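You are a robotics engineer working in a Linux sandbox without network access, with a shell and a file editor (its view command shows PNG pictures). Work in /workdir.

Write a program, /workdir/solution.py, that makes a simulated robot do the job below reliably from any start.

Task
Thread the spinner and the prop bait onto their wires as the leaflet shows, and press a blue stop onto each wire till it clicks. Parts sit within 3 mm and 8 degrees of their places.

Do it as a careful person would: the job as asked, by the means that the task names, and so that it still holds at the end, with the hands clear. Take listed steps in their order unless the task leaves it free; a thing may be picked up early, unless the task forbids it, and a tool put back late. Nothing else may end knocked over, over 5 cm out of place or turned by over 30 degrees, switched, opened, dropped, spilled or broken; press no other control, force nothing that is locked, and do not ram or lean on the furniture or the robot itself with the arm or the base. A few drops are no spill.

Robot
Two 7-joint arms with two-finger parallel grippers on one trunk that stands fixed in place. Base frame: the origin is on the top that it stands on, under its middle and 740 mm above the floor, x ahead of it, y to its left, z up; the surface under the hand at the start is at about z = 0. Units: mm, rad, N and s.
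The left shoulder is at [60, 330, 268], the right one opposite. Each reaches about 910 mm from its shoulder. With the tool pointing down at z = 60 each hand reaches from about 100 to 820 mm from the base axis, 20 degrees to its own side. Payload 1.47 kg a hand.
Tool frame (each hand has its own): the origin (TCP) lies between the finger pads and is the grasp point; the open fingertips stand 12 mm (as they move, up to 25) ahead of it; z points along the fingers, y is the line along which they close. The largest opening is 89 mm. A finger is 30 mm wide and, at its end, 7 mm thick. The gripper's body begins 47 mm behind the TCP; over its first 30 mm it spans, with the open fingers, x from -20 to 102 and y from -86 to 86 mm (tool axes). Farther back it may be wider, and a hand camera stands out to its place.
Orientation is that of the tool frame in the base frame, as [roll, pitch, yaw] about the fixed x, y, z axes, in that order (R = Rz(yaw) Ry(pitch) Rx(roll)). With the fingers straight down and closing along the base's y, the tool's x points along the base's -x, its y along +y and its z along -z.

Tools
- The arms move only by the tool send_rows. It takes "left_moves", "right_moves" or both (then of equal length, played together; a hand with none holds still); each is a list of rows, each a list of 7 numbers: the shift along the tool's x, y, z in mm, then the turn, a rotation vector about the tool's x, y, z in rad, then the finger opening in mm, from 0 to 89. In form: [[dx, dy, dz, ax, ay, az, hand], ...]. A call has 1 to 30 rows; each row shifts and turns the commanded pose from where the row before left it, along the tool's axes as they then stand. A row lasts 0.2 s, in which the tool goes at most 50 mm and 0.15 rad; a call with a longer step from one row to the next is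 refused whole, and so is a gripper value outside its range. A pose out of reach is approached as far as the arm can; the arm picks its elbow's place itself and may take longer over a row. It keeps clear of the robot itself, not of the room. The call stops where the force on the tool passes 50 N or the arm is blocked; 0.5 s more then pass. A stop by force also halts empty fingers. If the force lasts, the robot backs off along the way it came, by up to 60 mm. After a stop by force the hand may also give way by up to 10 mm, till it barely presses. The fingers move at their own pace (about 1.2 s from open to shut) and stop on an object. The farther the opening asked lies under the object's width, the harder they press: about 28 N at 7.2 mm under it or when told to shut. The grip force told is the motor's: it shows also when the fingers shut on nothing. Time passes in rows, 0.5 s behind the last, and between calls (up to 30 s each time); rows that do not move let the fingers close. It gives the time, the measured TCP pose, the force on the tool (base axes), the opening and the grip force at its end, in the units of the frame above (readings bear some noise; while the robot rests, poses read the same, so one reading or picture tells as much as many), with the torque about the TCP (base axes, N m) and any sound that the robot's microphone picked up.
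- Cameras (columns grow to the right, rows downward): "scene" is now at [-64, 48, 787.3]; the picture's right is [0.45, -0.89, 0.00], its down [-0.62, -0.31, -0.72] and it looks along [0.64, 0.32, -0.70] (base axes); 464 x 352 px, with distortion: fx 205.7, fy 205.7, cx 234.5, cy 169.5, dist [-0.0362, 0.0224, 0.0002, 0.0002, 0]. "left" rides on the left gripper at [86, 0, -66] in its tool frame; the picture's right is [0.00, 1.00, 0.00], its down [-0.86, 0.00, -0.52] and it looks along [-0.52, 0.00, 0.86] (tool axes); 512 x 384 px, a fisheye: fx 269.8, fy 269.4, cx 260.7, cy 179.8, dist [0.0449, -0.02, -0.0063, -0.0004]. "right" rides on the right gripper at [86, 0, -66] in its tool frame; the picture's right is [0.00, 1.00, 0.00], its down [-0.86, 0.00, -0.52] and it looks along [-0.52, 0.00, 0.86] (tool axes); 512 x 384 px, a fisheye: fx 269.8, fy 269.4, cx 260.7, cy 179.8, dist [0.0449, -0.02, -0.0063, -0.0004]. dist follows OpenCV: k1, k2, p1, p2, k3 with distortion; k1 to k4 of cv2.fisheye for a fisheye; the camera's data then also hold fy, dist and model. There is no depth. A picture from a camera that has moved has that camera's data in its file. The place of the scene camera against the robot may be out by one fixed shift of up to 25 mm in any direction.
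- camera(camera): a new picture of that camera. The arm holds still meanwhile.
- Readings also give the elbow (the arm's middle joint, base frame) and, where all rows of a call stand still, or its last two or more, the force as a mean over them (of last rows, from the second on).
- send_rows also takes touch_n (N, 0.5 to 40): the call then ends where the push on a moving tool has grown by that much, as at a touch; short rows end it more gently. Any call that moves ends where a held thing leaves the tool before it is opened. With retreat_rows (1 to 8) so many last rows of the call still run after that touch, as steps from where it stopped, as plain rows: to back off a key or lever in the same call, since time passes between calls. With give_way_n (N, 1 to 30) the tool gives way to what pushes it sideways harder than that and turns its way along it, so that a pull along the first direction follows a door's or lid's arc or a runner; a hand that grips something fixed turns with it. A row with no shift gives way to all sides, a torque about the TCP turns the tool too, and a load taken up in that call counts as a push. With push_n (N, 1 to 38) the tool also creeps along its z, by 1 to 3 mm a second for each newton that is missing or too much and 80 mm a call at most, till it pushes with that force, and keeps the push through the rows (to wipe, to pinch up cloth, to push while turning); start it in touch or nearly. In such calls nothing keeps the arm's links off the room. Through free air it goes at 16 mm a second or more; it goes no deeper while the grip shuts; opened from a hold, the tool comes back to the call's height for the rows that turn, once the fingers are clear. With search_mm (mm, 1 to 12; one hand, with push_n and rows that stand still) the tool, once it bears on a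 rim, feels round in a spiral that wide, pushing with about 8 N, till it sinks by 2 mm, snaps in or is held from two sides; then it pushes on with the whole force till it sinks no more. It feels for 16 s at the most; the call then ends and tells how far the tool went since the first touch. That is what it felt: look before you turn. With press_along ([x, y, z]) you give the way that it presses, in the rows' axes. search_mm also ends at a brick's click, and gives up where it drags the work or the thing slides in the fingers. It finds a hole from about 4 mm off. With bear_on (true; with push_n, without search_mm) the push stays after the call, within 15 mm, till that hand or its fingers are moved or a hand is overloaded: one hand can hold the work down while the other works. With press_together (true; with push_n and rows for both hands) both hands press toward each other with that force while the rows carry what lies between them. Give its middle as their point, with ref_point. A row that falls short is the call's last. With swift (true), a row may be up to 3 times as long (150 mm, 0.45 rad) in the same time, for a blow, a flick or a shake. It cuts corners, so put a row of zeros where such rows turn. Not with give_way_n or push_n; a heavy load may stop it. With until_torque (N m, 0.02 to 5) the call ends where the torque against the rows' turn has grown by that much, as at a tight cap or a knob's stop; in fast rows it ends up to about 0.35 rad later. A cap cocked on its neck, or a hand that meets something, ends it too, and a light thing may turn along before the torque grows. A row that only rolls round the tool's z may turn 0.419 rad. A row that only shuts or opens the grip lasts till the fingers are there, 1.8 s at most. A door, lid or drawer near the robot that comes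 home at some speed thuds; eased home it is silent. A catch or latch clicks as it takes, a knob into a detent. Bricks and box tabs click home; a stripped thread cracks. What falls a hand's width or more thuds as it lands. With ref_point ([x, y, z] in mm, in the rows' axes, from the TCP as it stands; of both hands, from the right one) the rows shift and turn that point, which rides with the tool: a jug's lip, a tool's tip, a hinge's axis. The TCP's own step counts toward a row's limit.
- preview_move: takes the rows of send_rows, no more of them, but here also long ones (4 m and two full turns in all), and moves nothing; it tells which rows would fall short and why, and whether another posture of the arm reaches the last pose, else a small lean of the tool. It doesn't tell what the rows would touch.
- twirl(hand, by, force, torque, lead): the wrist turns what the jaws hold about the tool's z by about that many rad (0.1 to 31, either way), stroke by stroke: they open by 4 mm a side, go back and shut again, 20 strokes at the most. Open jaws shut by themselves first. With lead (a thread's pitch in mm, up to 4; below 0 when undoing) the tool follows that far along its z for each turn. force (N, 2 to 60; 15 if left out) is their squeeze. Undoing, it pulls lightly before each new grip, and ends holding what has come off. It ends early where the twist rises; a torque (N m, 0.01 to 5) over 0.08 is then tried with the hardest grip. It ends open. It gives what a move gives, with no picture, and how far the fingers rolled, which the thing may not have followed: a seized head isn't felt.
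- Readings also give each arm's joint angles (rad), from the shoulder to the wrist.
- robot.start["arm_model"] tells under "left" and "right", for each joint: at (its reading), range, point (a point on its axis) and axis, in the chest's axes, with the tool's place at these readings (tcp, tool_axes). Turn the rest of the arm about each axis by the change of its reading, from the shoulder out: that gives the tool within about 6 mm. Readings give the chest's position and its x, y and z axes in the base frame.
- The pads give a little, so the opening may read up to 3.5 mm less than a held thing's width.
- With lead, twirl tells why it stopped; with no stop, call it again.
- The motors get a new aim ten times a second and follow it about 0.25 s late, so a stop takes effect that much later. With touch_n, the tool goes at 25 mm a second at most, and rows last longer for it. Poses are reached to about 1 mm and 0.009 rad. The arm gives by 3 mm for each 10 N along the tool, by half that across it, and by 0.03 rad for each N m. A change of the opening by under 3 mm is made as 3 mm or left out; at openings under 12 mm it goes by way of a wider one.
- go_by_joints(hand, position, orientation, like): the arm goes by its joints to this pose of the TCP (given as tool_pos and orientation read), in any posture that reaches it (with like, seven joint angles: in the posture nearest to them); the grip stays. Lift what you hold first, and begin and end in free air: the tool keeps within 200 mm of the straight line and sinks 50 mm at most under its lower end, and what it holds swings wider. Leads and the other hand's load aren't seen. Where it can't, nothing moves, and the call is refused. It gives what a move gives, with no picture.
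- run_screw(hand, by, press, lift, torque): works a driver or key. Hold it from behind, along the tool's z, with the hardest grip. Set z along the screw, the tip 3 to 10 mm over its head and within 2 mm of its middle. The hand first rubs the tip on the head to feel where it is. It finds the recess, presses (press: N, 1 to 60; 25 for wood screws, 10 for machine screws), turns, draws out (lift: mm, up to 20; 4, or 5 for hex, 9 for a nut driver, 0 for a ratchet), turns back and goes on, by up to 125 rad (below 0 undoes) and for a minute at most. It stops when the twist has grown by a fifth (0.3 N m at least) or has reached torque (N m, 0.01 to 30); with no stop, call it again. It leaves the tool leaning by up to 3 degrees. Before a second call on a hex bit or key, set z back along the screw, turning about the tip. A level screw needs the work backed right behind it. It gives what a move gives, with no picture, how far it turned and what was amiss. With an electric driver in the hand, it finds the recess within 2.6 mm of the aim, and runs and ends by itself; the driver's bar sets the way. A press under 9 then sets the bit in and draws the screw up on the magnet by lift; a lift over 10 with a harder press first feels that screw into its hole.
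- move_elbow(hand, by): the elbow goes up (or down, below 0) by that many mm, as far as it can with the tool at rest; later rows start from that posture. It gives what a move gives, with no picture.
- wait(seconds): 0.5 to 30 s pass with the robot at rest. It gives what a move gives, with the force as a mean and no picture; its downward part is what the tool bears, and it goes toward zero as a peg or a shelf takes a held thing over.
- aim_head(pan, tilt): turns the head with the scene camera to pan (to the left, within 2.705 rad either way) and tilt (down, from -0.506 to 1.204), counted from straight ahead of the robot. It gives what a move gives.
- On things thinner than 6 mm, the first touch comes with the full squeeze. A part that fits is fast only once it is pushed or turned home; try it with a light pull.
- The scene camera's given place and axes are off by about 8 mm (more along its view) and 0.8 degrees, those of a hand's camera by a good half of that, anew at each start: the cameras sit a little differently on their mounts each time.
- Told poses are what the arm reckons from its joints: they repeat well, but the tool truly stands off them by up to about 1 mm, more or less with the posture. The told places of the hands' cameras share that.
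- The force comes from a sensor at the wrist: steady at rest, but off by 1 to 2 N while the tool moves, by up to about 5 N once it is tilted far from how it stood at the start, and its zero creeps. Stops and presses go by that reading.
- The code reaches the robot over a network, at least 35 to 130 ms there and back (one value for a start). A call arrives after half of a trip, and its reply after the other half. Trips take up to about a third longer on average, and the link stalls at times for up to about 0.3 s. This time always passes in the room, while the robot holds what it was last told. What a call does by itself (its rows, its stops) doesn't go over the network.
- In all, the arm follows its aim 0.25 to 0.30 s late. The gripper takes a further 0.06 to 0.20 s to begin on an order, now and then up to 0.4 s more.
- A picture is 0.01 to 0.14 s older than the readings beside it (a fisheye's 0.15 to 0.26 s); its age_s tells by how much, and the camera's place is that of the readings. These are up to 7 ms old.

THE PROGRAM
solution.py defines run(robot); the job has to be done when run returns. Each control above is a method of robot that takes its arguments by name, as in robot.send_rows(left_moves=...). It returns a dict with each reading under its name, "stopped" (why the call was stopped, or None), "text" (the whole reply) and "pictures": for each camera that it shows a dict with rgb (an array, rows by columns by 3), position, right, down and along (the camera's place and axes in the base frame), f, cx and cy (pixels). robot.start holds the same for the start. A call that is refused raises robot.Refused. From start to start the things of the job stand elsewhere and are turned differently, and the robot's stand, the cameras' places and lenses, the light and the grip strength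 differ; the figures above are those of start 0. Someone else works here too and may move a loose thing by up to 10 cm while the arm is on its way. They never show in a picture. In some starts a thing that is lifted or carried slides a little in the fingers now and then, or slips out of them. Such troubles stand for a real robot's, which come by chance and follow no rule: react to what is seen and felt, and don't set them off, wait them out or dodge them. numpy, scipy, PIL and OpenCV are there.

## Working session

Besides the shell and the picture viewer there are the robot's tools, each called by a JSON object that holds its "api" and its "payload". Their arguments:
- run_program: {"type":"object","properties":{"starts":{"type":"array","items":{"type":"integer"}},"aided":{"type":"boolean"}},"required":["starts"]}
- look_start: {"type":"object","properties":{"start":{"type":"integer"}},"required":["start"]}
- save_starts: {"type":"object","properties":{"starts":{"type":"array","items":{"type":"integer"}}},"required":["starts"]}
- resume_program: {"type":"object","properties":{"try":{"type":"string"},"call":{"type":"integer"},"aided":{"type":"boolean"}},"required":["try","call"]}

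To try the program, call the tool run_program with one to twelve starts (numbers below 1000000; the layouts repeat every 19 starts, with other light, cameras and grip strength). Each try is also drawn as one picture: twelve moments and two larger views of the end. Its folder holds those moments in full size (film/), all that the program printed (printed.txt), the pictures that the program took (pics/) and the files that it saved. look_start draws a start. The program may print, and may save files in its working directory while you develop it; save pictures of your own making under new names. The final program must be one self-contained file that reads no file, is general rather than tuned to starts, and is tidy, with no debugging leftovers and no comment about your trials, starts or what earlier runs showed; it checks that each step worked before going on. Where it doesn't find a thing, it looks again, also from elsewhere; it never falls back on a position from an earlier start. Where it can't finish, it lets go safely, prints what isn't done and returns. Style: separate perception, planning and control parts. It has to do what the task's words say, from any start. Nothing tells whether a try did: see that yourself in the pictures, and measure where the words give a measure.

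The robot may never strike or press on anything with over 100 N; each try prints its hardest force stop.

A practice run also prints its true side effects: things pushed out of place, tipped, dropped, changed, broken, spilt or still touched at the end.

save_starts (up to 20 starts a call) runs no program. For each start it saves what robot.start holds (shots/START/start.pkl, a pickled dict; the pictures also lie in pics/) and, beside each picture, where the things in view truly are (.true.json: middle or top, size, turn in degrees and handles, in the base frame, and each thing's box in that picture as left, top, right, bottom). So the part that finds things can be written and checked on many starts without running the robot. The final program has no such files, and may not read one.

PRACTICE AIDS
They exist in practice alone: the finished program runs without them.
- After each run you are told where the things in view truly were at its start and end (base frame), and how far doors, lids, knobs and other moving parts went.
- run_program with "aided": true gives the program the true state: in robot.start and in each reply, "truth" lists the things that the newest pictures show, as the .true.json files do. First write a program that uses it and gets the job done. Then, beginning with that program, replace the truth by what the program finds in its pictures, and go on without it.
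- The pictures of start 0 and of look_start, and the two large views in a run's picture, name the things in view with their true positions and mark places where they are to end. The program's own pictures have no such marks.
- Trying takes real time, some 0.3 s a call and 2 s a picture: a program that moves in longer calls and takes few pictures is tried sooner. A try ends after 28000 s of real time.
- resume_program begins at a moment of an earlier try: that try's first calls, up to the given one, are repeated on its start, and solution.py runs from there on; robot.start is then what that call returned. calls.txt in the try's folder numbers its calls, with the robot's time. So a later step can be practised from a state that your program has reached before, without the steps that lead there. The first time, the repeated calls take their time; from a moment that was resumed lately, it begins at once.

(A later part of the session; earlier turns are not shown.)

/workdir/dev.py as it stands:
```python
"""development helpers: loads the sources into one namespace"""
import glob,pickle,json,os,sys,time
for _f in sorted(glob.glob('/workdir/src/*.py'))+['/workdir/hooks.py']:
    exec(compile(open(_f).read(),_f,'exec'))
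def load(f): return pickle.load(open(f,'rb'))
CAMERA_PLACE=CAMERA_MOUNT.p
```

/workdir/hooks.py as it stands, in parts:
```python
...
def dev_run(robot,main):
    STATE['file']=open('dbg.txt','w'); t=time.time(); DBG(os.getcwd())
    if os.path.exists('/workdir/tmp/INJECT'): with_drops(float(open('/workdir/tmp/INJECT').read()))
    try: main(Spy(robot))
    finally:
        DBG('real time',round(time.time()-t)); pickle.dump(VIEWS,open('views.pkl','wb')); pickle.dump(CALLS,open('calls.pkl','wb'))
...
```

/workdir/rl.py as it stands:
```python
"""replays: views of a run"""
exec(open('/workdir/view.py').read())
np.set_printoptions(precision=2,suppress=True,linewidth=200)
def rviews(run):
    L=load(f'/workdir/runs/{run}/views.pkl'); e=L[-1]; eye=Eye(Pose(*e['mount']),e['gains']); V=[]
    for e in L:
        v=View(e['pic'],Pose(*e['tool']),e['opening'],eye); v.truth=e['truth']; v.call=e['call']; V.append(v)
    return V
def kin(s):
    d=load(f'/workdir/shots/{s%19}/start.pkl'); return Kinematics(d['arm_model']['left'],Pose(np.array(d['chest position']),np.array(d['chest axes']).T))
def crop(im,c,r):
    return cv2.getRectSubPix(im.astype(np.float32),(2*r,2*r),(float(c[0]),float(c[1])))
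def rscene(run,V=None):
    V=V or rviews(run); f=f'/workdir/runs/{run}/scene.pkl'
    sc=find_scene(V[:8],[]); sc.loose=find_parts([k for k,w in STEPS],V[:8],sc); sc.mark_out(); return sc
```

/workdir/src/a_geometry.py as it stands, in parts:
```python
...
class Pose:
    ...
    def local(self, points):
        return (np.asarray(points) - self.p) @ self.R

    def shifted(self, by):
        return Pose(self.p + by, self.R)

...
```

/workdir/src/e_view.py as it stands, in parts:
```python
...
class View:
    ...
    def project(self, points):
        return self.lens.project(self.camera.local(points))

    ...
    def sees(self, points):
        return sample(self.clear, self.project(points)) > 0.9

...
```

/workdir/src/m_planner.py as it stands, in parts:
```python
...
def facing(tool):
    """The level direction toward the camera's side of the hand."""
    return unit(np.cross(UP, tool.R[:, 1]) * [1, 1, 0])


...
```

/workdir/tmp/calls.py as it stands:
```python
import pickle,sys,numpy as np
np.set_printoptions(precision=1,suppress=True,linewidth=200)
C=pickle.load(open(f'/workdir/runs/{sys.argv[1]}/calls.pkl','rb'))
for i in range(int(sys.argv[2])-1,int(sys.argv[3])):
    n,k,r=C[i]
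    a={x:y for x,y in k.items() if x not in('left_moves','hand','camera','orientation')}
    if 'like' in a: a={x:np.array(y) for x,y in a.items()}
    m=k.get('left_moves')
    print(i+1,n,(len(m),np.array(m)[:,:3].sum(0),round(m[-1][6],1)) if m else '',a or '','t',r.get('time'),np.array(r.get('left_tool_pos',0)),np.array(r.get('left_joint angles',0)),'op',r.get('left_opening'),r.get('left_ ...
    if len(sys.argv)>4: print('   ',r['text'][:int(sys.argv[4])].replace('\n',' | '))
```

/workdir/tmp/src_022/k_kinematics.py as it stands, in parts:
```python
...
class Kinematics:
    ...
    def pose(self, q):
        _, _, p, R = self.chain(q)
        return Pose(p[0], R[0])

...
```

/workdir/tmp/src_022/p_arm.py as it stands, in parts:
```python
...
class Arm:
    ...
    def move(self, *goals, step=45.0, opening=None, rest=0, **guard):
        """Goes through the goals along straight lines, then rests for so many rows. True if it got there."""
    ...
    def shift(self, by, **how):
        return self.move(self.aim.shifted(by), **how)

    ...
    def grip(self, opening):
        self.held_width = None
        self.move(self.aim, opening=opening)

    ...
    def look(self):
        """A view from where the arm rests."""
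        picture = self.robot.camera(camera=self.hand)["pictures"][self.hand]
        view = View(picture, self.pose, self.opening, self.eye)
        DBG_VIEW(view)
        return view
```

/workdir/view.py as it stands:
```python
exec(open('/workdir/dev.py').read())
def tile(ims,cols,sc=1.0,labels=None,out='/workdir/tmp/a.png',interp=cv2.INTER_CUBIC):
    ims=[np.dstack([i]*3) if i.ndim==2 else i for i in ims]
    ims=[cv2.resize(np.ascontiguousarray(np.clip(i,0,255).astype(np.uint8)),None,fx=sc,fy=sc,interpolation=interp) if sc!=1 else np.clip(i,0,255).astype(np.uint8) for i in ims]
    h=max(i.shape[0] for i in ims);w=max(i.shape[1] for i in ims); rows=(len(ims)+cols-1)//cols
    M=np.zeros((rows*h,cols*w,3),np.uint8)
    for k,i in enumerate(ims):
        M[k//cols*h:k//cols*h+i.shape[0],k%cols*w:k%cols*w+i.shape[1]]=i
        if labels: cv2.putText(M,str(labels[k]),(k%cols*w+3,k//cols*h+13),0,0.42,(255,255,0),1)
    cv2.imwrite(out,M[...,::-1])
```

View /workdir/runs/023_start5/film.png

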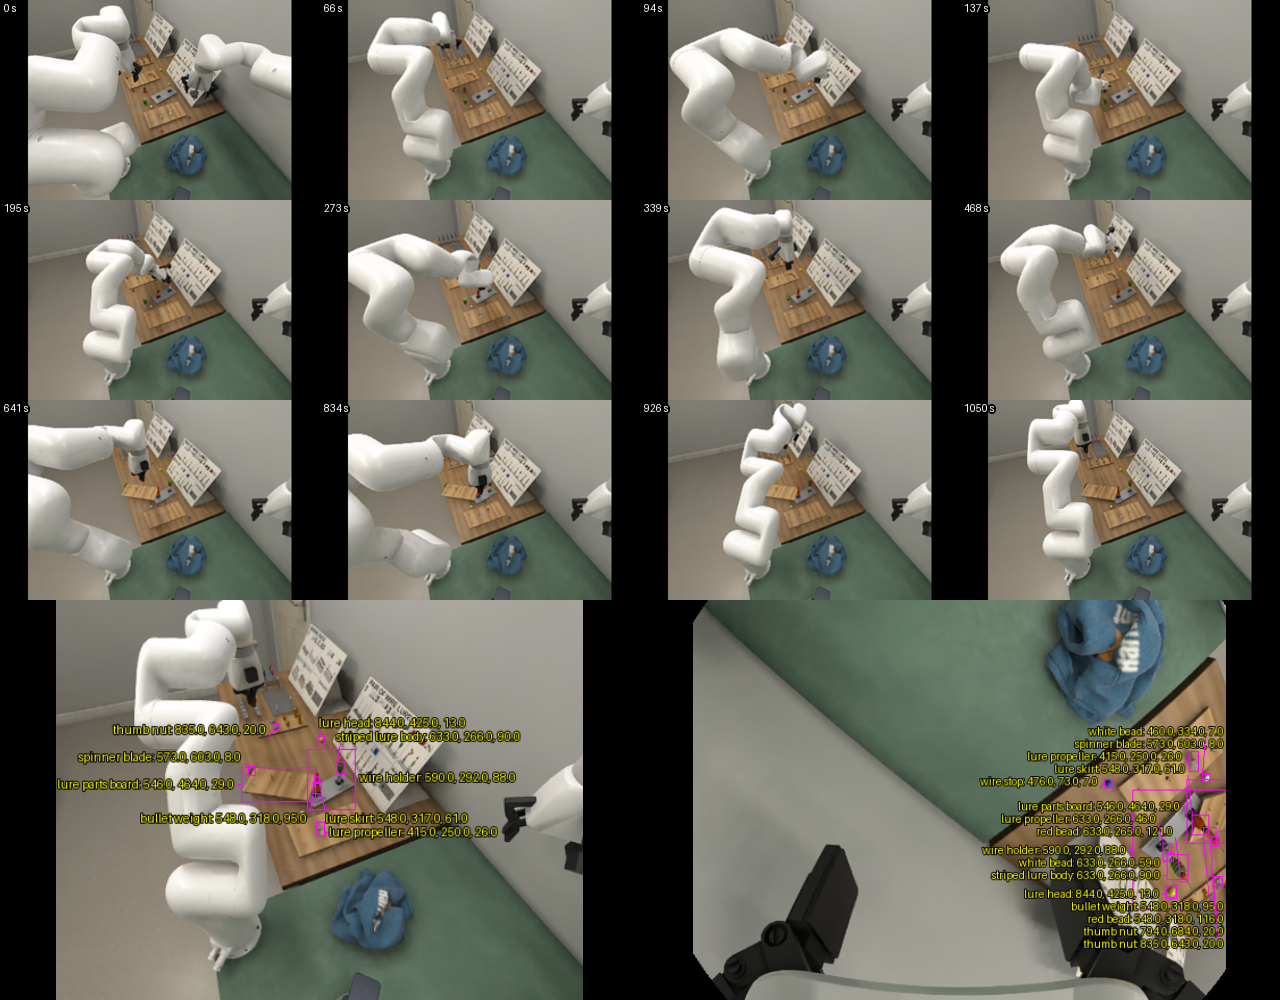

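```bash
cd /workdir && sed -n 184,204p runs/023_start5/dbg.txt | cut -c1-200; python3 tmp/calls.py 023_start5 300 317 | cut -c1-200; python3 - <<'E'
exec(open('/workdir/rl.py').read())
V=rviews('023_start5'); C=load('runs/023_start5/calls.pkl')
idx=[i for i,v in enumerate(V) if 296<=v.call<=330]
for i in idx: print(i,V[i].call,[(t['name'],t['centre'],t.get('yaw'),t.get('tilt')) for t in V[i].truth if 'board' in t['name'] or 'red' in t['name']])
for i in range(300,317): print(i+1,C[i][2].get('left_force'),C[i][2].get('left_moment'))
tile([V[i].raw for i in idx[:6]],3,0.9,[V[i].call for i in idx])
E
```

```text
[292] on wire striped body -32
[292] shows 189 0.98 0.79
[292] ===== red bead spinner 460.6
[292] grasp [734.6 432.5  24. ] az -6 lean 46 Lt 46 pad [-11.3   0.   21.2] z 7  op 28.2 [-0.8  0.3  0.7  1.9  0.1  0.2 -0.5]
[298] view 60
[300] view 61
[300] posture drift [-0.0, 0.0, 0.02, -0.0, 0.1, 0.0, -0.09] [40.]
[300] again red bead [734.8 432.4  24.6] [-0.  0.  1.] 1.01 2
[300] settled red bead above 0.6
[306] closed 13.2 [-0.1 -0.1  0.4]
[308] view 62
[308] in hand 0.2 score 132 next 90
[308] thread plan -23 15 109.0 [-0.6 -0.5  0.3  2.6  1.1  0.7 -1.5]
[308] low way [array([726.9, 433.4,  82.2]), array([613.4, 407.1,  71.3]), array([560.1, 394.7,  66.2]), array([560.1, 394.7, 222.2])]
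[310] view 63
[312] view 64
[312] in hand -0.0 score 261 next 161
[312] support 106
[312] holder [-0.1 -0.7  0. ] 0.1
[313] heard thud, thud
[315] short 9.8 0.02
300 camera   t None 0 0 op None None  
301 send_rows (1, array([0.1, 0.1, 0.1]), 28.2)  t 473.6 [726.8 433.5  81.5] [-0.7  0.7  0.6  2.   0.1 -0.2 -0.6] op 28.1 0.0  
302 send_rows (4, array([-7.6,  0. ,  7.3]), 28.2)  t 475.0 [726.8 433.5  71.2] [-0.7  0.8  0.6  2.   0.1 -0.3 -0.7] op 28.1 0.0  
303 send_rows (3, array([0.5, 0.2, 0.4]), 28.2)  t 476.2 [727.1 432.6  71. ] [-0.7  0.8  0.6  2.   0.1 -0.3 -0.7] op 28.1 0.0  
304 send_rows (3, array([ 0.4, -0.7, -0.1]), 28.2)  t 477.4 [727.5 433.1  71.5] [-0.7  0.8  0.6  2.   0.1 -0.3 -0.7] op 28.1 0.1  
305 send_rows (7, array([-17.6,  -0.1,  17. ]), 28.2) {'touch_n': 4} t 479.4 [727.6 433.3  47.4] [-0.7  0.8  0.6  2.   0.1 -0.3 -0.7] op 28.1 0.1  
306 send_rows (1, array([0., 0., 0.]), 0.0)  t 480.8 [727.3 433.1  47.2] [-0.7  0.8  0.6  2.   0.1 -0.3 -0.7] op 13.2 27.6  
307 send_rows (7, array([ 24.3,   0.6, -24.6]), 0.0)  t 482.7 [726.7 433.5  81.9] [-0.7  0.7  0.6  2.   0.1 -0.2 -0.6] op 13.2 28.2  
308 camera   t None 0 0 op None None  
309 send_rows (7, array([-82.1,  46.5, -69.6]), 0.0)  t 485.9 [612.7 407.2  72.2] [-1.2  0.7  0.9  2.4 -0.2 -0.3 -0.7] op 12.8 28.1  
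310 camera   t None 0 0 op None None  
311 send_rows (4, array([-35.9,  29.1, -29.8]), 0.0)  t 487.4 [559.5 394.5  66.6] [-1.4  0.7  1.   2.6 -0.3 -0.3 -0.7] op 12.8 27.7  
312 camera   t None 0 0 op None None  
313 send_rows (6, array([ 112.2,   -0. , -108.4]), 0.0)  t 490.2 [559.8 393.6 222.7] [-2.   0.6  1.8  2.5 -0.3  0.1 -0.6] op 13.2 27.9  thud, thud
314 send_rows (4, array([ 7.1, 75.8,  7.3]), 0.0)  t 491.6 [539.5 321.9 223.3] [-2.2  0.5  2.   2.7 -0.2  0.  -0.4] op 13.2 28.1  
315 send_rows (5, array([-15.1,   0. ,  14.6]), 0.0)  t 493.2 [542.4 323.3 210.4] [-2.1  0.5  1.9  2.7 -0.2 -0.1 -0.4] op 13.2 28.3  
316 send_rows (3, array([ 15.1,  -0. , -14.6]), 0.0)  t 494.4 [539.3 321.3 222.9] [-2.1  0.5  2.   2.7 -0.3  0.  -0.4] op 13.2 28.0  
317 send_rows (5, array([-48.6, -50. , -50.4]), 0.0)  t 496.5 [495.3 394.  223.7] [-2.4  0.7  2.   2.7 -0.4  0.2 -0.5] op 0.0 22.2 stopped in row 5 (left hand): the held thing left the tool;  
60 298 [('red bead', [322.0, 199.0, 7.0], 114.0, 0), ('red bead', [736.0, 432.0, 24.0], -62.0, 0), ('lure parts board', [681.0, 519.0, 21.0], -129.0, 0)]
61 300 [('red bead', [322.0, 199.0, 7.0], 114.0, 0), ('red bead', [736.0, 432.0, 24.0], -62.0, 0), ('lure parts board', [681.0, 519.0, 21.0], -129.0, 0)]
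62 308 [('red bead', [322.0, 199.0, 7.0], 114.0, 0), ('red bead', [736.0, 433.0, 59.0], -63.0, 1), ('lure parts board', [681.0, 519.0, 41.0], -130.0, 9)]
63 310 [('red bead', [322.0, 199.0, 7.0], 114.0, 0), ('red bead', [621.0, 405.0, 48.0], -78.0, 1), ('lure parts board', [613.0, 507.0, 34.0], -158.0, 6), ('lure parts board', [438.0, 226.0, 14.0], -135.0, 0)]
64 312 [('red bead', [322.0, 199.0, 7.0], 114.0, 0), ('red bead', [568.0, 392.0, 43.0], -83.0, 2), ('lure parts board', [581.0, 493.0, 31.0], -170.0, 5), ('lure parts board', [438.0, 226.0, 14.0], -135.0, 0)]
65 328 [('red bead', [322.0, 199.0, 7.0], 114.0, 0), ('red bead', [487.0, 295.0, 7.0], -174.0, 180), ('lure parts board', [546.0, 464.0, 29.0], -171.0, 4), ('lure parts board', [438.0, 226.0, 14.0], -135.0, 0)]
301 [-0.3, 0.0, 0.2] [0.06, 0.04, 0.03]
302 [-0.1, -0.3, 0.1] [0.08, 0.04, 0.06]
303 [0.0, -0.1, -0.1] [0.05, 0.04, 0.03]
304 [-0.1, -0.4, 0.2] [0.09, 0.07, 0.07]
305 [0.0, -0.5, 0.1] [0.11, 0.07, 0.08]
306 [-0.9, -0.9, 0.0] [0.06, 0.04, 0.2]
307 [-1.3, 0.8, -5.6] [0.07, 0.11, 0.19]
308 None None
309 [0.2, 0.7, -5.0] [0.14, 0.02, -0.01]
310 None None
311 [0.0, 0.7, -5.7] [0.07, 0.06, 0.01]
312 None None
313 [-0.6, 0.1, -6.7] [0.1, 0.12, 0.14]
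314 [-0.4, 2.3, -6.1] [0.15, 0.15, 0.15]
315 [-1.2, 4.1, 6.3] [0.2, -0.01, -0.05]
316 [-1.1, 2.1, -6.1] [0.13, 0.1, 0.07]
317 [-0.2, -0.6, -0.1] [0.11, 0.01, 0.08]
```

View /workdir/tmp/a.png

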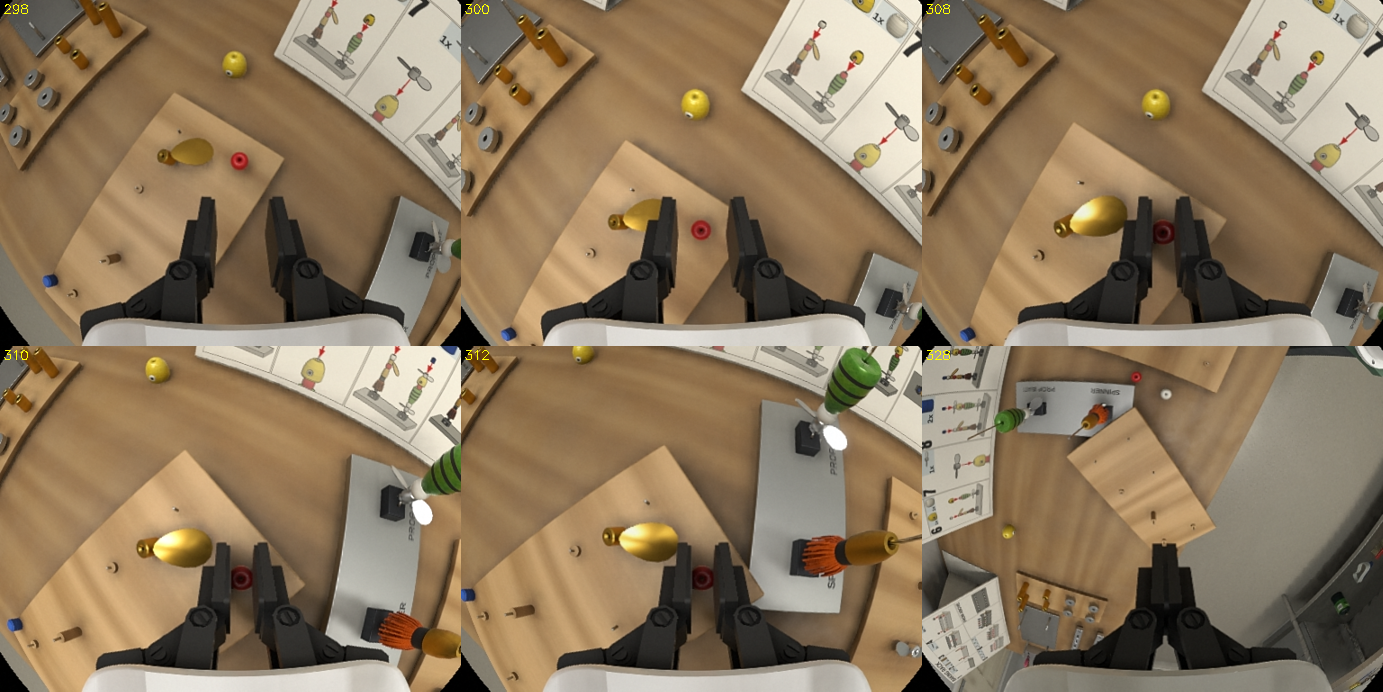

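```bash
cd /workdir && python3 tmp/drops.py 023_start{2,3,5,6,7,9,12,14,15,18} | cut -c1-260; for r in 2 3 5 6 9 12 14 15; do echo -n "$r: "; grep -c "enter False" runs/023_start$r/dbg.txt | tr '\n' ' '; grep -c "enter True" runs/023_start$r/dbg.txt| tr '\n' ' '; grep -c "low way None" runs/023_start$r/dbg.txt| tr '\n' ' '; grep -c "cannot go on" runs/023_start$r/dbg.txt| tr '\n' ' '; grep -c "MISSED" runs/023_start$r/dbg.txt| tr '\n' ' ';  grep -c "short" runs/023_start$r/dbg.txt| tr '\n' ' '; grep -c "STOPPED" runs/023_start$r/dbg.txt| tr '\n' ' '; grep -c "no route\|refused" runs/023_start$r/dbg.txt| tr '\n' ' ';  grep -c "wriggled" runs/023_start$r/dbg.txt| tr '\n' ' '; grep "real time" runs/023_start$r/dbg.txt; done; python3 - <<'E'
exec(open('/workdir/rl.py').read())
ims=[];lab=[]
for run,lo,hi,c in (('023_start7',245,324,(730,270,15)),('023_start18',90,131,(680,350,170))):
    V=rviews(run)
    idx=[i for i,v in enumerate(V) if lo<=v.call<=hi and v.sees(np.array(c,float))]
    for i in (idx[::2] if len(idx)>8 else idx)[:8]:
        v=V[i]; print(run,i,v.call,[(t['centre'],t.get('yaw'),t.get('tilt')) for t in v.truth if 'skirt' in t['name']])
        ims.append(crop(v.raw,v.project(np.array(c,float)),90)); lab.append(f'{run[4:]} {v.call}')
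tile(ims,4,1.6,lab)
E
```

```text
start5 red bead | NAT@317 [495, 394, 224]->[487, 295, 7] d=99 tilt 180 | ok 52
start5 red bead | NAT@444 [553, 176, 216]->[558, 178, 19] d=6 tilt 180 ; NAT@515 [596, 227, 221]->[473, 216, 19] d=124 tilt 0 | ok 99
start7 skirt | NAT@202 [666, 327, 213]->[732, 268, 20] d=88 tilt 138 | ok 140
start9 head | NAT@365 [616, 431, 65]->[629, 448, 13] d=22 tilt 0 | ok 54
start18 skirt | NAT@90 [671, 354, 216]->? | ok 182
2: 0 13 1 0 0 10 1 0 0 [648] real time 1396
3: 0 13 3 0 0 12 1 0 3 [806] real time 1772
5: 0 7 1 0 0 1 0 0 0 [694] real time 1275
6: 2 15 4 0 0 11 0 0 2 [951] real time 2143
9: 0 13 1 0 0 9 0 0 1 [804] real time 1742
12: 0 13 1 0 0 11 1 0 0 [815] real time 1696
14: 0 14 4 1 0 16 0 0 1 [639] real time 1484
15: 0 13 2 0 0 12 0 0 3 [654] real time 1525
023_start7 61 245 [([732.0, 268.0, 20.0], 42.0, 138)]
023_start7 63 256 [([732.0, 268.0, 20.0], 42.0, 138)]
023_start7 65 268 [([732.0, 268.0, 20.0], 42.0, 138)]
023_start7 67 283 [([732.0, 268.0, 20.0], 42.0, 138)]
023_start7 69 296 [([732.0, 268.0, 19.0], 40.0, 138)]
023_start7 71 312 [([732.0, 268.0, 19.0], 40.0, 138)]
023_start7 73 324 [([732.0, 268.0, 19.0], 40.0, 138)]
023_start18 28 122 [([683.0, 349.0, 176.0], -108.0, 19)]
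023_start18 29 126 [([683.0, 349.0, 176.0], -108.0, 19)]
023_start18 30 131 [([683.0, 349.0, 176.0], -108.0, 19)]
```

View /workdir/tmp/a.png

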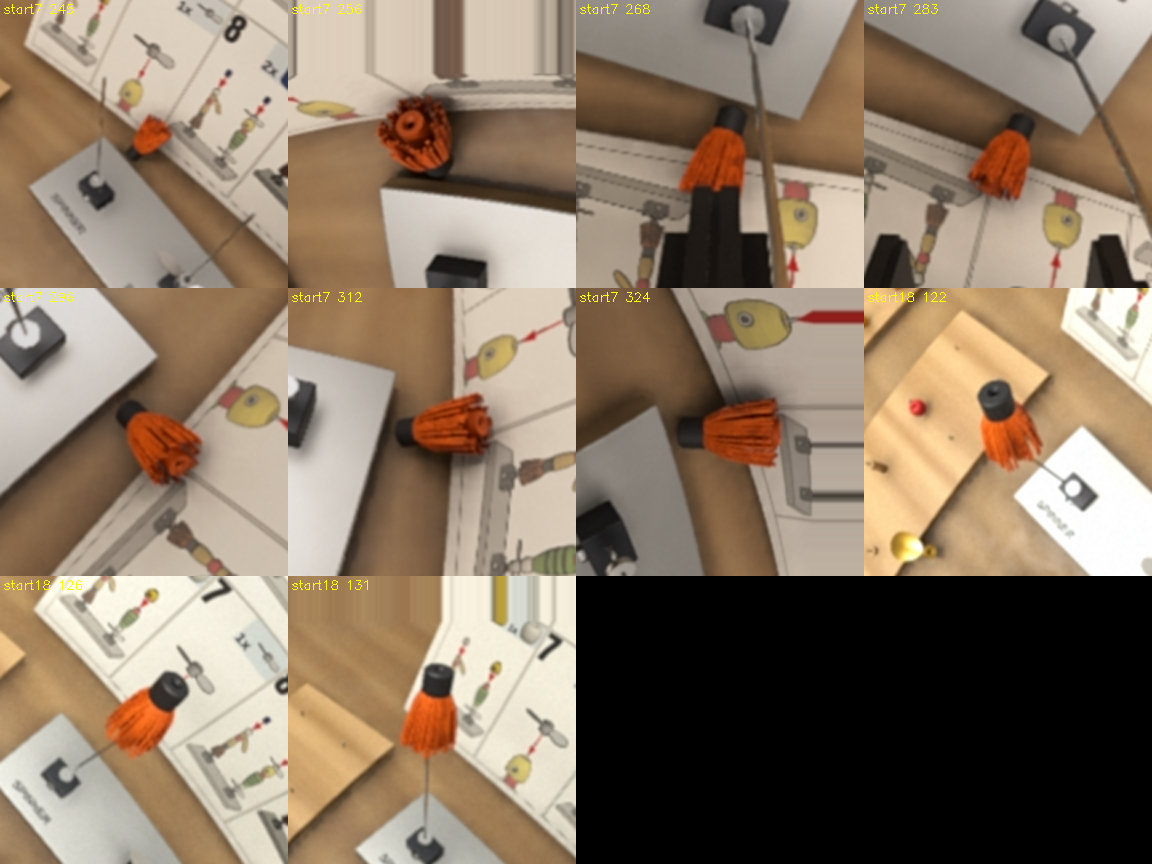

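```bash
cd /workdir && cat > solution.py <<'E'
exec(open('/workdir/dev.py').read())
_main=run
if os.path.exists('/workdir/tmp/EXP'): exec(open('/workdir/tmp/EXP').read())
def run(robot): dev_run(robot,_main)
E
cat > tmp/EXP <<'E'
def _main(robot):
    arm=Arm(robot,'left'); base=arm.pose
    def tr(): return [(t['centre'],t.get('tilt')) for t in STATE['truth'] if 'skirt' in t['name']]
    for dz,dx in ((0,0),(2,0),(4,0),(0,-3),(-3,0),(-8,0),(-14,0)):
        g=base.shifted(dz*UP+dx*facing(base))
        arm.move(g,opening=36,rest=2); arm.grip(0); o=arm.opening; arm.move(rest=3); o2=arm.opening
        arm.look(); a=tr()
        arm.shift(8*UP,step=4,rest=2); o3=arm.opening; arm.look(); b=tr()
        arm.shift(-8*UP,step=4,rest=2); arm.grip(36)
        print(dz,dx,'open',o,o2,o3,a,b)
E
python3 tmp/calls.py 023_start18 74 91 | cut -c1-220
```

```text
74 send_rows (1, array([0.1, 0.1, 0.1]), 28.4)  t 134.7 [880.  500.9  88.1] [-0.2  1.1 -0.   1.1  0.   0.1 -0. ] op 28.7 0.1  
75 send_rows (4, array([-7.6,  0. ,  7.3]), 28.4)  t 136.1 [879.9 500.8  77.7] [-0.2  1.1 -0.   1.1  0.   0.1 -0. ] op 28.7 0.0  
76 send_rows (7, array([-17.6,   0. ,  17. ]), 28.4) {'touch_n': 4} t 138.2 [880.1 500.6  53.8] [-0.2  1.2 -0.   1.1  0.   0.1 -0. ] op 28.7 0.1  
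77 send_rows (1, array([0., 0., 0.]), 0.0)  t 139.6 [880.1 500.6  53.7] [-0.2  1.2 -0.   1.1  0.   0.1 -0. ] op 16.8 28.3  
78 send_rows (7, array([ 25.2,   0. , -24.3]), 0.0)  t 141.7 [879.7 500.7  88.4] [-0.2  1.1 -0.   1.1  0.   0.1 -0. ] op 16.8 28.0  
79 camera   t None 0 0 op None None  
80 send_rows (10, array([-127.5,   61.1, -133.5]), 0.0)  t 145.2 [695.7 432.8  90.1] [-0.9  0.7  0.7  2.1 -0.3 -0.2 -0.4] op 16.3 27.7  
81 camera   t None 0 0 op None None  
82 send_rows (4, array([-31.8,  30.5, -32.9]), 0.0)  t 146.7 [643.5 414.4  90.1] [-1.1  0.7  0.8  2.3 -0.4 -0.2 -0.5] op 16.3 27.9  
83 camera   t None 0 0 op None None  
84 send_rows (6, array([ 112.2,   -0. , -108.4]), 0.0)  t 148.8 [643.8 414.6 246.3] [-1.6  0.5  1.5  2.2 -0.4  0.2 -0.4] op 16.3 28.3  
85 send_rows (4, array([30.8, 48.8, 31.9]), 0.0)  t 150.3 [670.3 355.4 245.7] [-1.4  0.5  1.3  2.2 -0.3  0.1 -0.3] op 16.3 27.9  
86 send_rows (5, array([-15.1,   0. ,  14.6]), 0.0)  t 151.9 [670.4 354.1 225.3] [-1.3  0.5  1.2  2.2 -0.3  0.  -0.3] op 16.3 27.7  
87 send_rows (3, array([-0.3, -0.3,  0.6]), 0.0)  t 153.1 [670.4 354.1 224. ] [-1.3  0.5  1.2  2.2 -0.3  0.  -0.3] op 16.3 28.1  
88 send_rows (3, array([ 0.7, -0.3, -0.3]), 0.0)  t 154.4 [671.4 354.7 225. ] [-1.3  0.5  1.2  2.2 -0.3  0.  -0.3] op 16.3 27.7  
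89 send_rows (24, array([-16.7,  -0. ,  16.3]), 0.0) {'touch_n': 6, 'give_way_n': 1} t 158.3 [671.7 354.  213.3] [-1.2  0.5  1.2  2.2 -0.4  0.  -0.3] op 16.3 27.5 stopped in row 17 (left hand): the force on the tool chan
90 send_rows (12, array([-8.4, -0. ,  8.1]), 0.0) {'touch_n': 6, 'give_way_n': 1} t 159.1 [671.1 354.2 216.5] [-1.2  0.5  1.2  2.2 -0.4  0.  -0.3] op 0.0 22.0 stopped in row 1 (left hand): the force on the tool changed  
91 send_rows (1, array([0., 0., 0.]), 28.4)  t 160.5 [671.7 353.4 216.4] [-1.2  0.5  1.2  2.2 -0.4  0.  -0.3] op 28.1 0.1  
```

{"api": "resume_program", "payload": {"try": "023_start18", "call": 76, "aided": true}}

```text
start 18: the program ran to its end; ended at 196 s after 56 calls; force stops 0; side effects: none; picture: runs/024_start18/film.png
truly, at the start (base frame, mm): wire holder middle [642.0, 316.0, 88.0], turned -135.0 degrees; lure skirt middle [887.0, 501.0, 21.0], turned -23.0 degrees; bullet weight middle [410.0, 467.0, 14.0], turned 126.0 degrees; red bead middle [426.0, 106.0, 7.0], turned -67.0 degrees; spinner blade middle [638.0, 505.0, 11.0], turned 79.0 degrees; white bead middle [480.0, 247.0, 19.0], turned 14.0 degrees; lure propeller middle [434.0, 247.0, 26.0], turned -130.0 degrees; white bead middle [654.0, 670.0, 7.0], turned 114.0 degrees; striped lure body middle [595.0, 414.0, 24.0], turned -63.0 degrees; red bead middle [762.0, 503.0, 19.0], turned 163.0 degrees; lure head middle [524.0, 404.0, 13.0], turned -106.0 degrees; lure propeller middle [482.0, 206.0, 26.0], turned -130.0 degrees; wire stop middle [549.0, 530.0, 7.0], turned -143.0 degrees; wire stop middle [357.0, 266.0, 19.0], turned -6.0 degrees; lure parts board middle [459.0, 225.0, 14.0], turned -130.0 degrees; leaflet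 middle [753.0, 158.0, 133.0], turned -134.0 degrees
truly, at the end (base frame, mm): wire holder middle [642.0, 316.0, 88.0], turned -135.0 degrees; lure skirt middle [888.0, 502.0, 21.0], turned -27.0 degrees; bullet weight middle [410.0, 467.0, 14.0], turned 126.0 degrees; red bead middle [426.0, 106.0, 7.0], turned -67.0 degrees; spinner blade middle [638.0, 505.0, 11.0], turned 79.0 degrees; white bead middle [480.0, 247.0, 19.0], turned 14.0 degrees; lure propeller middle [434.0, 247.0, 26.0], turned -130.0 degrees; white bead middle [654.0, 670.0, 7.0], turned 114.0 degrees; striped lure body middle [595.0, 414.0, 24.0], turned -63.0 degrees; red bead middle [762.0, 503.0, 19.0], turned 163.0 degrees; lure head middle [524.0, 404.0, 13.0], turned -106.0 degrees; lure propeller middle [606.0, 281.0, 46.0], turned -133.0 degrees; wire stop middle [549.0, 530.0, 7.0], turned -143.0 degrees; wire stop middle [357.0, 266.0, 19.0], turned -6.0 degrees; long spacer middle [917.0, 562.0, 37.0], turned -135.0 degrees; short spacer middle [878.0, 602.0, 24.0], turned -135.0 degrees
0 0 open 16.8 16.8 16.8 [([887.0, 501.0, 21.0], 0)] [([887.0, 501.0, 29.0], 0)]
2 0 open 15.6 15.6 15.6 [([887.0, 501.0, 21.0], 0)] [([887.0, 501.0, 29.0], 0)]
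4 0 open 13.6 13.6 13.6 [([887.0, 501.0, 21.0], 1)] [([887.0, 502.0, 28.0], 1)]
0 -3 open 13.9 13.9 13.6 [([888.0, 501.0, 21.0], 1)] [([887.0, 502.0, 28.0], 2)]
-3 0 open 17.7 17.7 17.7 [([888.0, 502.0, 21.0], 0)] [([888.0, 502.0, 29.0], 0)]
-8 0 open 20.4 20.4 20.4 [([888.0, 502.0, 21.0], 0)] [([888.0, 502.0, 29.0], 0)]
-14 0 open 23.1 23.1 23.1 [([888.0, 502.0, 21.0], 0)] [([888.0, 502.0, 29.0], 0)]
```

```bash
cd /workdir && python3 tmp/calls.py 023_start7 187 203 | cut -c1-200; cat > tmp/EXP <<'E'
def _main(robot):
    arm=Arm(robot,'left'); base=arm.pose
    def tr(): return [(t['centre'],t.get('tilt')) for t in STATE['truth'] if 'skirt' in t['name']]
    for dz,dx,op in ((0,10,0),(0,7,0),(0,4,0),(0,0,0),(0,-6,0),(0,-14,0),(0,4,11)):
        g=base.shifted(dz*UP+dx*facing(base))
        arm.move(g,opening=36,rest=2); arm.grip(op); o=arm.opening; arm.move(rest=3); o2=arm.opening; f=arm.reading['left_grip_force']
        arm.look(); a=tr()
        arm.shift(8*UP,step=4,rest=2); o3=arm.opening; arm.look(); b=tr()
        arm.shift(-8*UP,step=4,rest=2); arm.grip(36)
        print(dz,dx,'open',o,o2,o3,f,a,b)
E
```

```text
187 camera   t None 0 0 op None None  
188 send_rows (1, array([ 7.1,  0.2, -0.6]), 28.4)  t 338.5 [554.9 508.3  68.2] [-0.2  0.5 -0.1  1.9  0.   0.9 -0.2] op 28.0 0.0  
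189 send_rows (4, array([ 1.5,  0. , 11.6]), 28.4)  t 339.9 [555.  508.2  56. ] [-0.2  0.5 -0.1  1.9  0.   0.9 -0.2] op 28.0 0.2  
190 send_rows (7, array([ 3.6,  0. , 27. ]), 28.4) {'touch_n': 4} t 341.9 [554.9 508.3  28.3] [-0.2  0.6 -0.1  1.9  0.   0.8 -0.3] op 28.0 0.1  
191 send_rows (1, array([0., 0., 0.]), 0.0)  t 343.4 [555.2 508.2  29. ] [-0.2  0.6 -0.1  1.9  0.   0.8 -0.3] op 8.4 28.0  
192 send_rows (7, array([ -5.1,   0. , -38.6]), 0.0)  t 345.4 [554.7 508.5  67.8] [-0.2  0.5 -0.1  1.9  0.   0.9 -0.2] op 8.0 28.4  
193 camera   t None 0 0 op None None  
194 send_rows (10, array([ 15.5, 106.1,  -5.9]), 0.0)  t 349.0 [557.5 401.5  85.6] [-0.6  0.2  0.4  2.4  1.   0.3 -1.5] op 8.0 27.4  
195 camera   t None 0 0 op None None  
196 send_rows (6, array([25.9, 46.6, 12.6]), 0.0)  t 350.9 [560.  346.6  94.7] [-0.7  0.2  0.5  2.4  1.6  0.5 -2.4] op 8.0 28.0  
197 camera   t None 0 0 op None None  
198 send_rows (6, array([ 126.3,    0. , -108.1]), 0.0)  t 353.0 [559.6 346.4 261. ] [-0.7 -0.2  0.5  2.4  1.2  0.8 -1.8] op 8.0 28.0  
199 send_rows (6, array([ 18.3, -51.3,  93.8]), 0.0)  t 354.9 [666.9 326.8 240.8] [-0.7  0.3  0.4  2.2  2.   1.1 -2.6] op 8.0 27.8  
200 send_rows (5, array([-21.,  -0.,   0.]), 0.0)  t 356.5 [665.3 326.8 218.9] [-0.7  0.4  0.4  2.2  2.   1.1 -2.7] op 8.0 27.9  
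201 send_rows (3, array([ 0.1, -0.6,  0.6]), 0.0)  t 357.8 [666.4 327.4 218.9] [-0.7  0.4  0.4  2.2  2.   1.1 -2.7] op 8.0 27.5  
202 send_rows (23, array([-22.9,   0. ,   0. ]), 0.0) {'touch_n': 6, 'give_way_n': 1} t 359.9 [666.4 327.1 212.8] [-0.7  0.4  0.4  2.2  2.   1.1 -2.7] op 0.0 22.2 stopped in row 8 (left hand): the hel
203 send_rows (1, array([0., 0., 0.]), 28.4)  t 361.3 [666.4 327.1 212.8] [-0.7  0.4  0.4  2.2  2.   1.1 -2.7] op 28.0 0.2  
```

{"api": "resume_program", "payload": {"try": "023_start7", "call": 190, "aided": true}}

```text
start 7: the program ran to its end; ended at 401 s after 56 calls; force stops 0; side effects: none; picture: runs/025_start7/film.png
truly, at the start (base frame, mm): wire holder middle [644.0, 282.0, 88.0], turned -143.0 degrees; lure skirt middle [886.0, 525.0, 14.0], turned 127.0 degrees; bullet weight middle [673.0, 518.0, 26.0], turned 86.0 degrees; red bead middle [567.0, 358.0, 7.0], turned -68.0 degrees; spinner blade middle [620.0, 646.0, 6.0], turned 152.0 degrees; white bead middle [594.0, 437.0, 7.0], turned 144.0 degrees; lure propeller middle [382.0, 267.0, 26.0], turned -144.0 degrees; white bead middle [748.0, 650.0, 7.0], turned -2.0 degrees; striped lure body middle [505.0, 308.0, 24.0], turned -173.0 degrees; red bead middle [430.0, 458.0, 7.0], turned 166.0 degrees; lure head middle [749.0, 439.0, 25.0], turned -167.0 degrees; lure propeller middle [419.0, 216.0, 26.0], turned -144.0 degrees; wire stop middle [792.0, 491.0, 19.0], turned 33.0 degrees; wire stop middle [450.0, 363.0, 7.0], turned -172.0 degrees; blue t-shirt middle [241.0, 24.0, 30.0], its own corners (two of the hem, then the upper outer ends) [[345.0, 79.0, 3.0], [204.0, 67.0, 2.0], [205.0, 47.0, 14.0], [321.0, -2.0, 1.0]], the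 middle of its top edge [176.0, -1.0, 5.0], 19% lying open; lure parts board middle [402.0, 240.0, 14.0], turned -144.0 degrees
truly, at the end (base frame, mm): wire holder middle [644.0, 282.0, 88.0], turned -143.0 degrees; lure skirt middle [522.0, 504.0, 9.0], turned 96.0 degrees; bullet weight middle [673.0, 518.0, 26.0], turned 86.0 degrees; red bead middle [567.0, 358.0, 7.0], turned -68.0 degrees; spinner blade middle [620.0, 646.0, 6.0], turned 152.0 degrees; white bead middle [594.0, 437.0, 7.0], turned 144.0 degrees; lure propeller middle [382.0, 267.0, 26.0], turned -144.0 degrees; white bead middle [748.0, 650.0, 7.0], turned -2.0 degrees; striped lure body middle [505.0, 308.0, 24.0], turned -173.0 degrees; red bead middle [430.0, 458.0, 7.0], turned 166.0 degrees; lure head middle [749.0, 439.0, 25.0], turned -167.0 degrees; lure propeller middle [604.0, 252.0, 46.0], turned -143.0 degrees; wire stop middle [450.0, 363.0, 7.0], turned -172.0 degrees; lure parts board middle [750.0, 519.0, 21.0], turned -134.0 degrees; thumb nut middle [794.0, 684.0, 20.0], turned -135.0 degrees; thumb nut middle [835.0, 643.0, 20.0], turned -135.0 degrees
0 10 open 0.0 0.0 0.0 22.8 [([524.0, 504.0, 9.0], 99)] [([524.0, 504.0, 9.0], 99)]
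0 7 open 0.0 0.0 0.0 22.9 [([523.0, 505.0, 9.0], 99)] [([523.0, 505.0, 9.0], 99)]
0 4 open 6.6 6.6 6.6 27.4 [([522.0, 504.0, 10.0], 101)] [([522.0, 504.0, 16.0], 101)]
0 0 open 8.0 8.0 8.0 27.7 [([522.0, 504.0, 9.0], 99)] [([522.0, 504.0, 16.0], 99)]
0 -6 open 8.0 8.0 8.0 27.8 [([521.0, 504.0, 9.0], 99)] [([522.0, 504.0, 16.0], 99)]
0 -14 open 12.9 12.9 12.9 27.8 [([522.0, 504.0, 9.0], 99)] [([521.0, 504.0, 18.0], 99)]
0 4 open 11.2 11.2 10.5 2.1 [([522.0, 504.0, 9.0], 99)] [([522.0, 504.0, 9.0], 99)]
```

```bash
cd /workdir && python3 - <<'E'
exec(open('/workdir/rl.py').read())
ims=[];lab=[]
V=rviews('023_start7')
for v in V:
    if v.call in (138,193,195,197):
        t=[t for t in v.truth if 'skirt' in t['name']][0]; print(v.call,t['centre'],t['tilt'],v.tool.local(np.array(t['centre'])))
        ims.append(crop(v.raw,(260,235),70)); lab.append(v.call)
L=load('runs/025_start7/views.pkl')
for i,e in enumerate(L):
    if i in(0,3,5,7,9,11,12,13): ims.append(crop(e['pic']['rgb'],(260,235),70)); lab.append(f'x{i} {e["opening"]}')
tile(ims,4,2.2,lab)
E
grep -h -A12 "===== skirt" runs/02[123]_start*/dbg.txt | grep closed | cut -d' ' -f3 | tr '\n' ' '
```

```text
138 [883.0, 522.0, 47.0] 88 [-15.52   0.6   19.09]
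193 [523.0, 505.0, 48.0] 99 [-29.03   0.26  23.8 ]
195 [545.0, 403.0, 50.0] 61 [-28.59   0.8   24.66]
197 [560.0, 346.0, 58.0] 42 [-27.62   0.43  24.17]
14.8 14.7 15.6 14.8 16.7 16.0 16.3 15.2 16.0 16.8 16.0 15.1 15.2 16.4 16.4 16.8 15.5 15.6 15.1 15.6 15.6 
```

View /workdir/tmp/a.png

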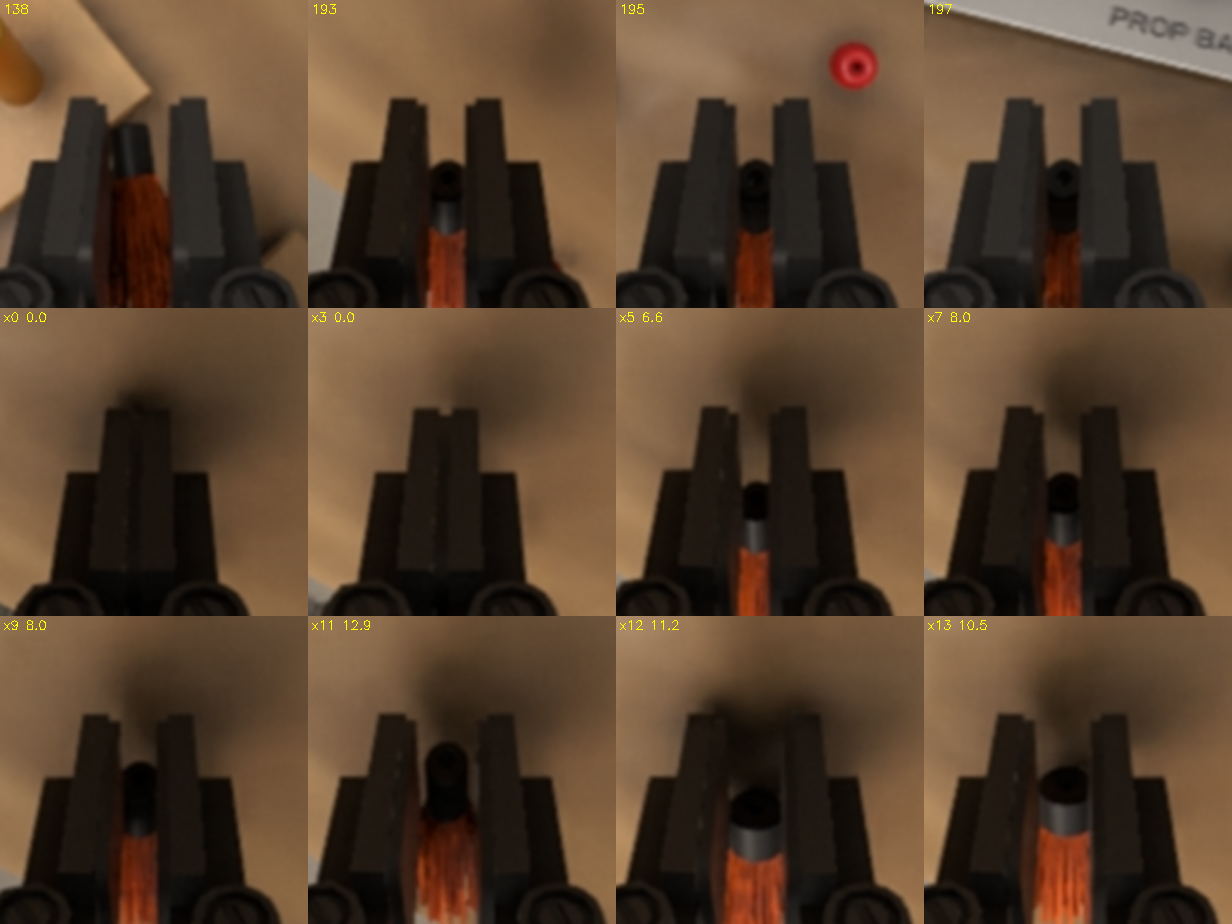

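```bash
cd /workdir && cat > tmp/EXP <<'E'
def _main(robot):
    arm=Arm(robot,'left'); arm.asked_opening=0.; base=arm.pose
    def tr():
        arm.look(); return [(t['name'][:9],t['centre'],t.get('tilt')) for t in STATE['truth'] if ('board' in t['name'] or 'red' in t['name']) and t['centre'][0]>600]
    def lift(tag):
        arm.move(rest=3); f0=arm.force
        for k in range(4):
            arm.shift(3*UP,step=3,rest=3); print(tag,k,(arm.force-f0).round(1),arm.opening)
        print(tr())
    lift('plain')
    arm.move(base,step=3,rest=2); print('down',arm.force,tr())
    arm.grip(28); print('open',arm.force,tr())
    arm.grip(0); lift('again')
    arm.move(base,step=3,rest=2); arm.grip(28); arm.grip(0); arm.move(rest=3); f0=arm.force
    ok=arm.shift(12*UP,step=1.5,give_way_n=1,touch_n=3,rest=0); print('give way',ok,arm.force-f0,arm.pose.p-base.p,tr())
    arm.move(base,step=3,rest=2); arm.grip(28)
E
```

```text
(no output)
```

{"api": "resume_program", "payload": {"try": "023_start5", "call": 306, "aided": true}}

```text
start 5: the program ran to its end; ended at 511 s after 25 calls; force stops 0; side effects: none; picture: runs/026_start5/film.png
truly, at the start (base frame, mm): wire holder middle [590.0, 292.0, 88.0], turned -32.0 degrees; lure skirt middle [569.0, 438.0, 21.0], turned -130.0 degrees; bullet weight middle [541.0, 517.0, 14.0], turned 86.0 degrees; red bead middle [322.0, 199.0, 7.0], turned 114.0 degrees; spinner blade middle [750.0, 478.0, 18.0], turned -80.0 degrees; white bead middle [460.0, 334.0, 7.0], turned -92.0 degrees; lure propeller middle [415.0, 250.0, 26.0], turned -135.0 degrees; white bead middle [712.0, 300.0, 7.0], turned -74.0 degrees; striped lure body middle [470.0, 383.0, 24.0], turned 38.0 degrees; red bead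 middle [736.0, 432.0, 24.0], turned -62.0 degrees; lure head middle [844.0, 425.0, 13.0], turned 56.0 degrees; lure propeller middle [460.0, 205.0, 26.0], turned -135.0 degrees; wire stop middle [638.0, 628.0, 19.0], turned -116.0 degrees; wire stop middle [476.0, 73.0, 7.0], turned -7.0 degrees; lure parts board middle [438.0, 226.0, 14.0], turned -135.0 degrees; blue t-shirt middle [241.0, 24.0, 30.0], its own corners (two of the hem, then the upper outer ends) [[345.0, 79.0, 3.0], [204.0, 67.0, 2.0], [205.0, 47.0, 14.0], [321.0, -2.0, 1.0]], the middle of its top edge [176.0, -1.0, 5.0], 19% lying open
truly, at the end (base frame, mm): wire holder middle [590.0, 292.0, 88.0], turned -32.0 degrees; lure skirt middle [548.0, 318.0, 61.0], turned -115.0 degrees; bullet weight middle [548.0, 319.0, 96.0], turned 69.0 degrees; red bead middle [322.0, 199.0, 7.0], turned 114.0 degrees; spinner blade middle [750.0, 478.0, 18.0], turned -79.0 degrees; white bead middle [460.0, 334.0, 7.0], turned -92.0 degrees; lure propeller middle [415.0, 250.0, 26.0], turned -135.0 degrees; white bead middle [633.0, 265.0, 59.0], turned -44.0 degrees; striped lure body middle [633.0, 266.0, 90.0], turned 135.0 degrees; lure head middle [844.0, 425.0, 13.0], turned 56.0 degrees; lure propeller middle [633.0, 265.0, 46.0], turned -165.0 degrees; wire stop middle [638.0, 628.0, 19.0], turned -116.0 degrees; wire stop middle [476.0, 73.0, 7.0], turned -7.0 degrees; lure parts board middle [682.0, 519.0, 21.0], turned -129.0 degrees; short spacer middle [878.0, 602.0, 24.0], turned -135.0 degrees; long spacer middle [917.0, 562.0, 37.0], turned -135.0 degrees
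plain 0 [ 0.5  0.4 -5.1] 13.2
plain 1 [ 0.3  1.1 -5.5] 13.2
plain 2 [ 0.1  1.6 -5.5] 13.2
plain 3 [-0.4  2.2 -5.6] 13.2
[('red bead', [736.0, 433.0, 36.0], 1), ('lure part', [681.0, 519.0, 28.0], 3)]
down [ 0.3 -2.1 -3.7] [('red bead', [737.0, 432.0, 25.0], 1), ('lure part', [682.0, 519.0, 21.0], 0)]
open [ 0.1 -0.4  0. ] [('red bead', [734.0, 427.0, 19.0], 0), ('lure part', [682.0, 519.0, 21.0], 0)]
again 0 [ 0.3  0.5 -1. ] 12.4
again 1 [0.2 0.8 0.1] 12.4
again 2 [ 0.1  3.  -0.7] 12.4
again 3 [ 0.2  3.2 -0.8] 12.4
[('red bead', [734.0, 433.0, 31.0], 3), ('lure part', [682.0, 519.0, 21.0], 0)]
give way False [0.2 0.2 0.2] [ 2.9  0.6 19.7] [('red bead', [748.0, 433.0, 19.0], 87), ('lure part', [682.0, 519.0, 21.0], 0)]
```

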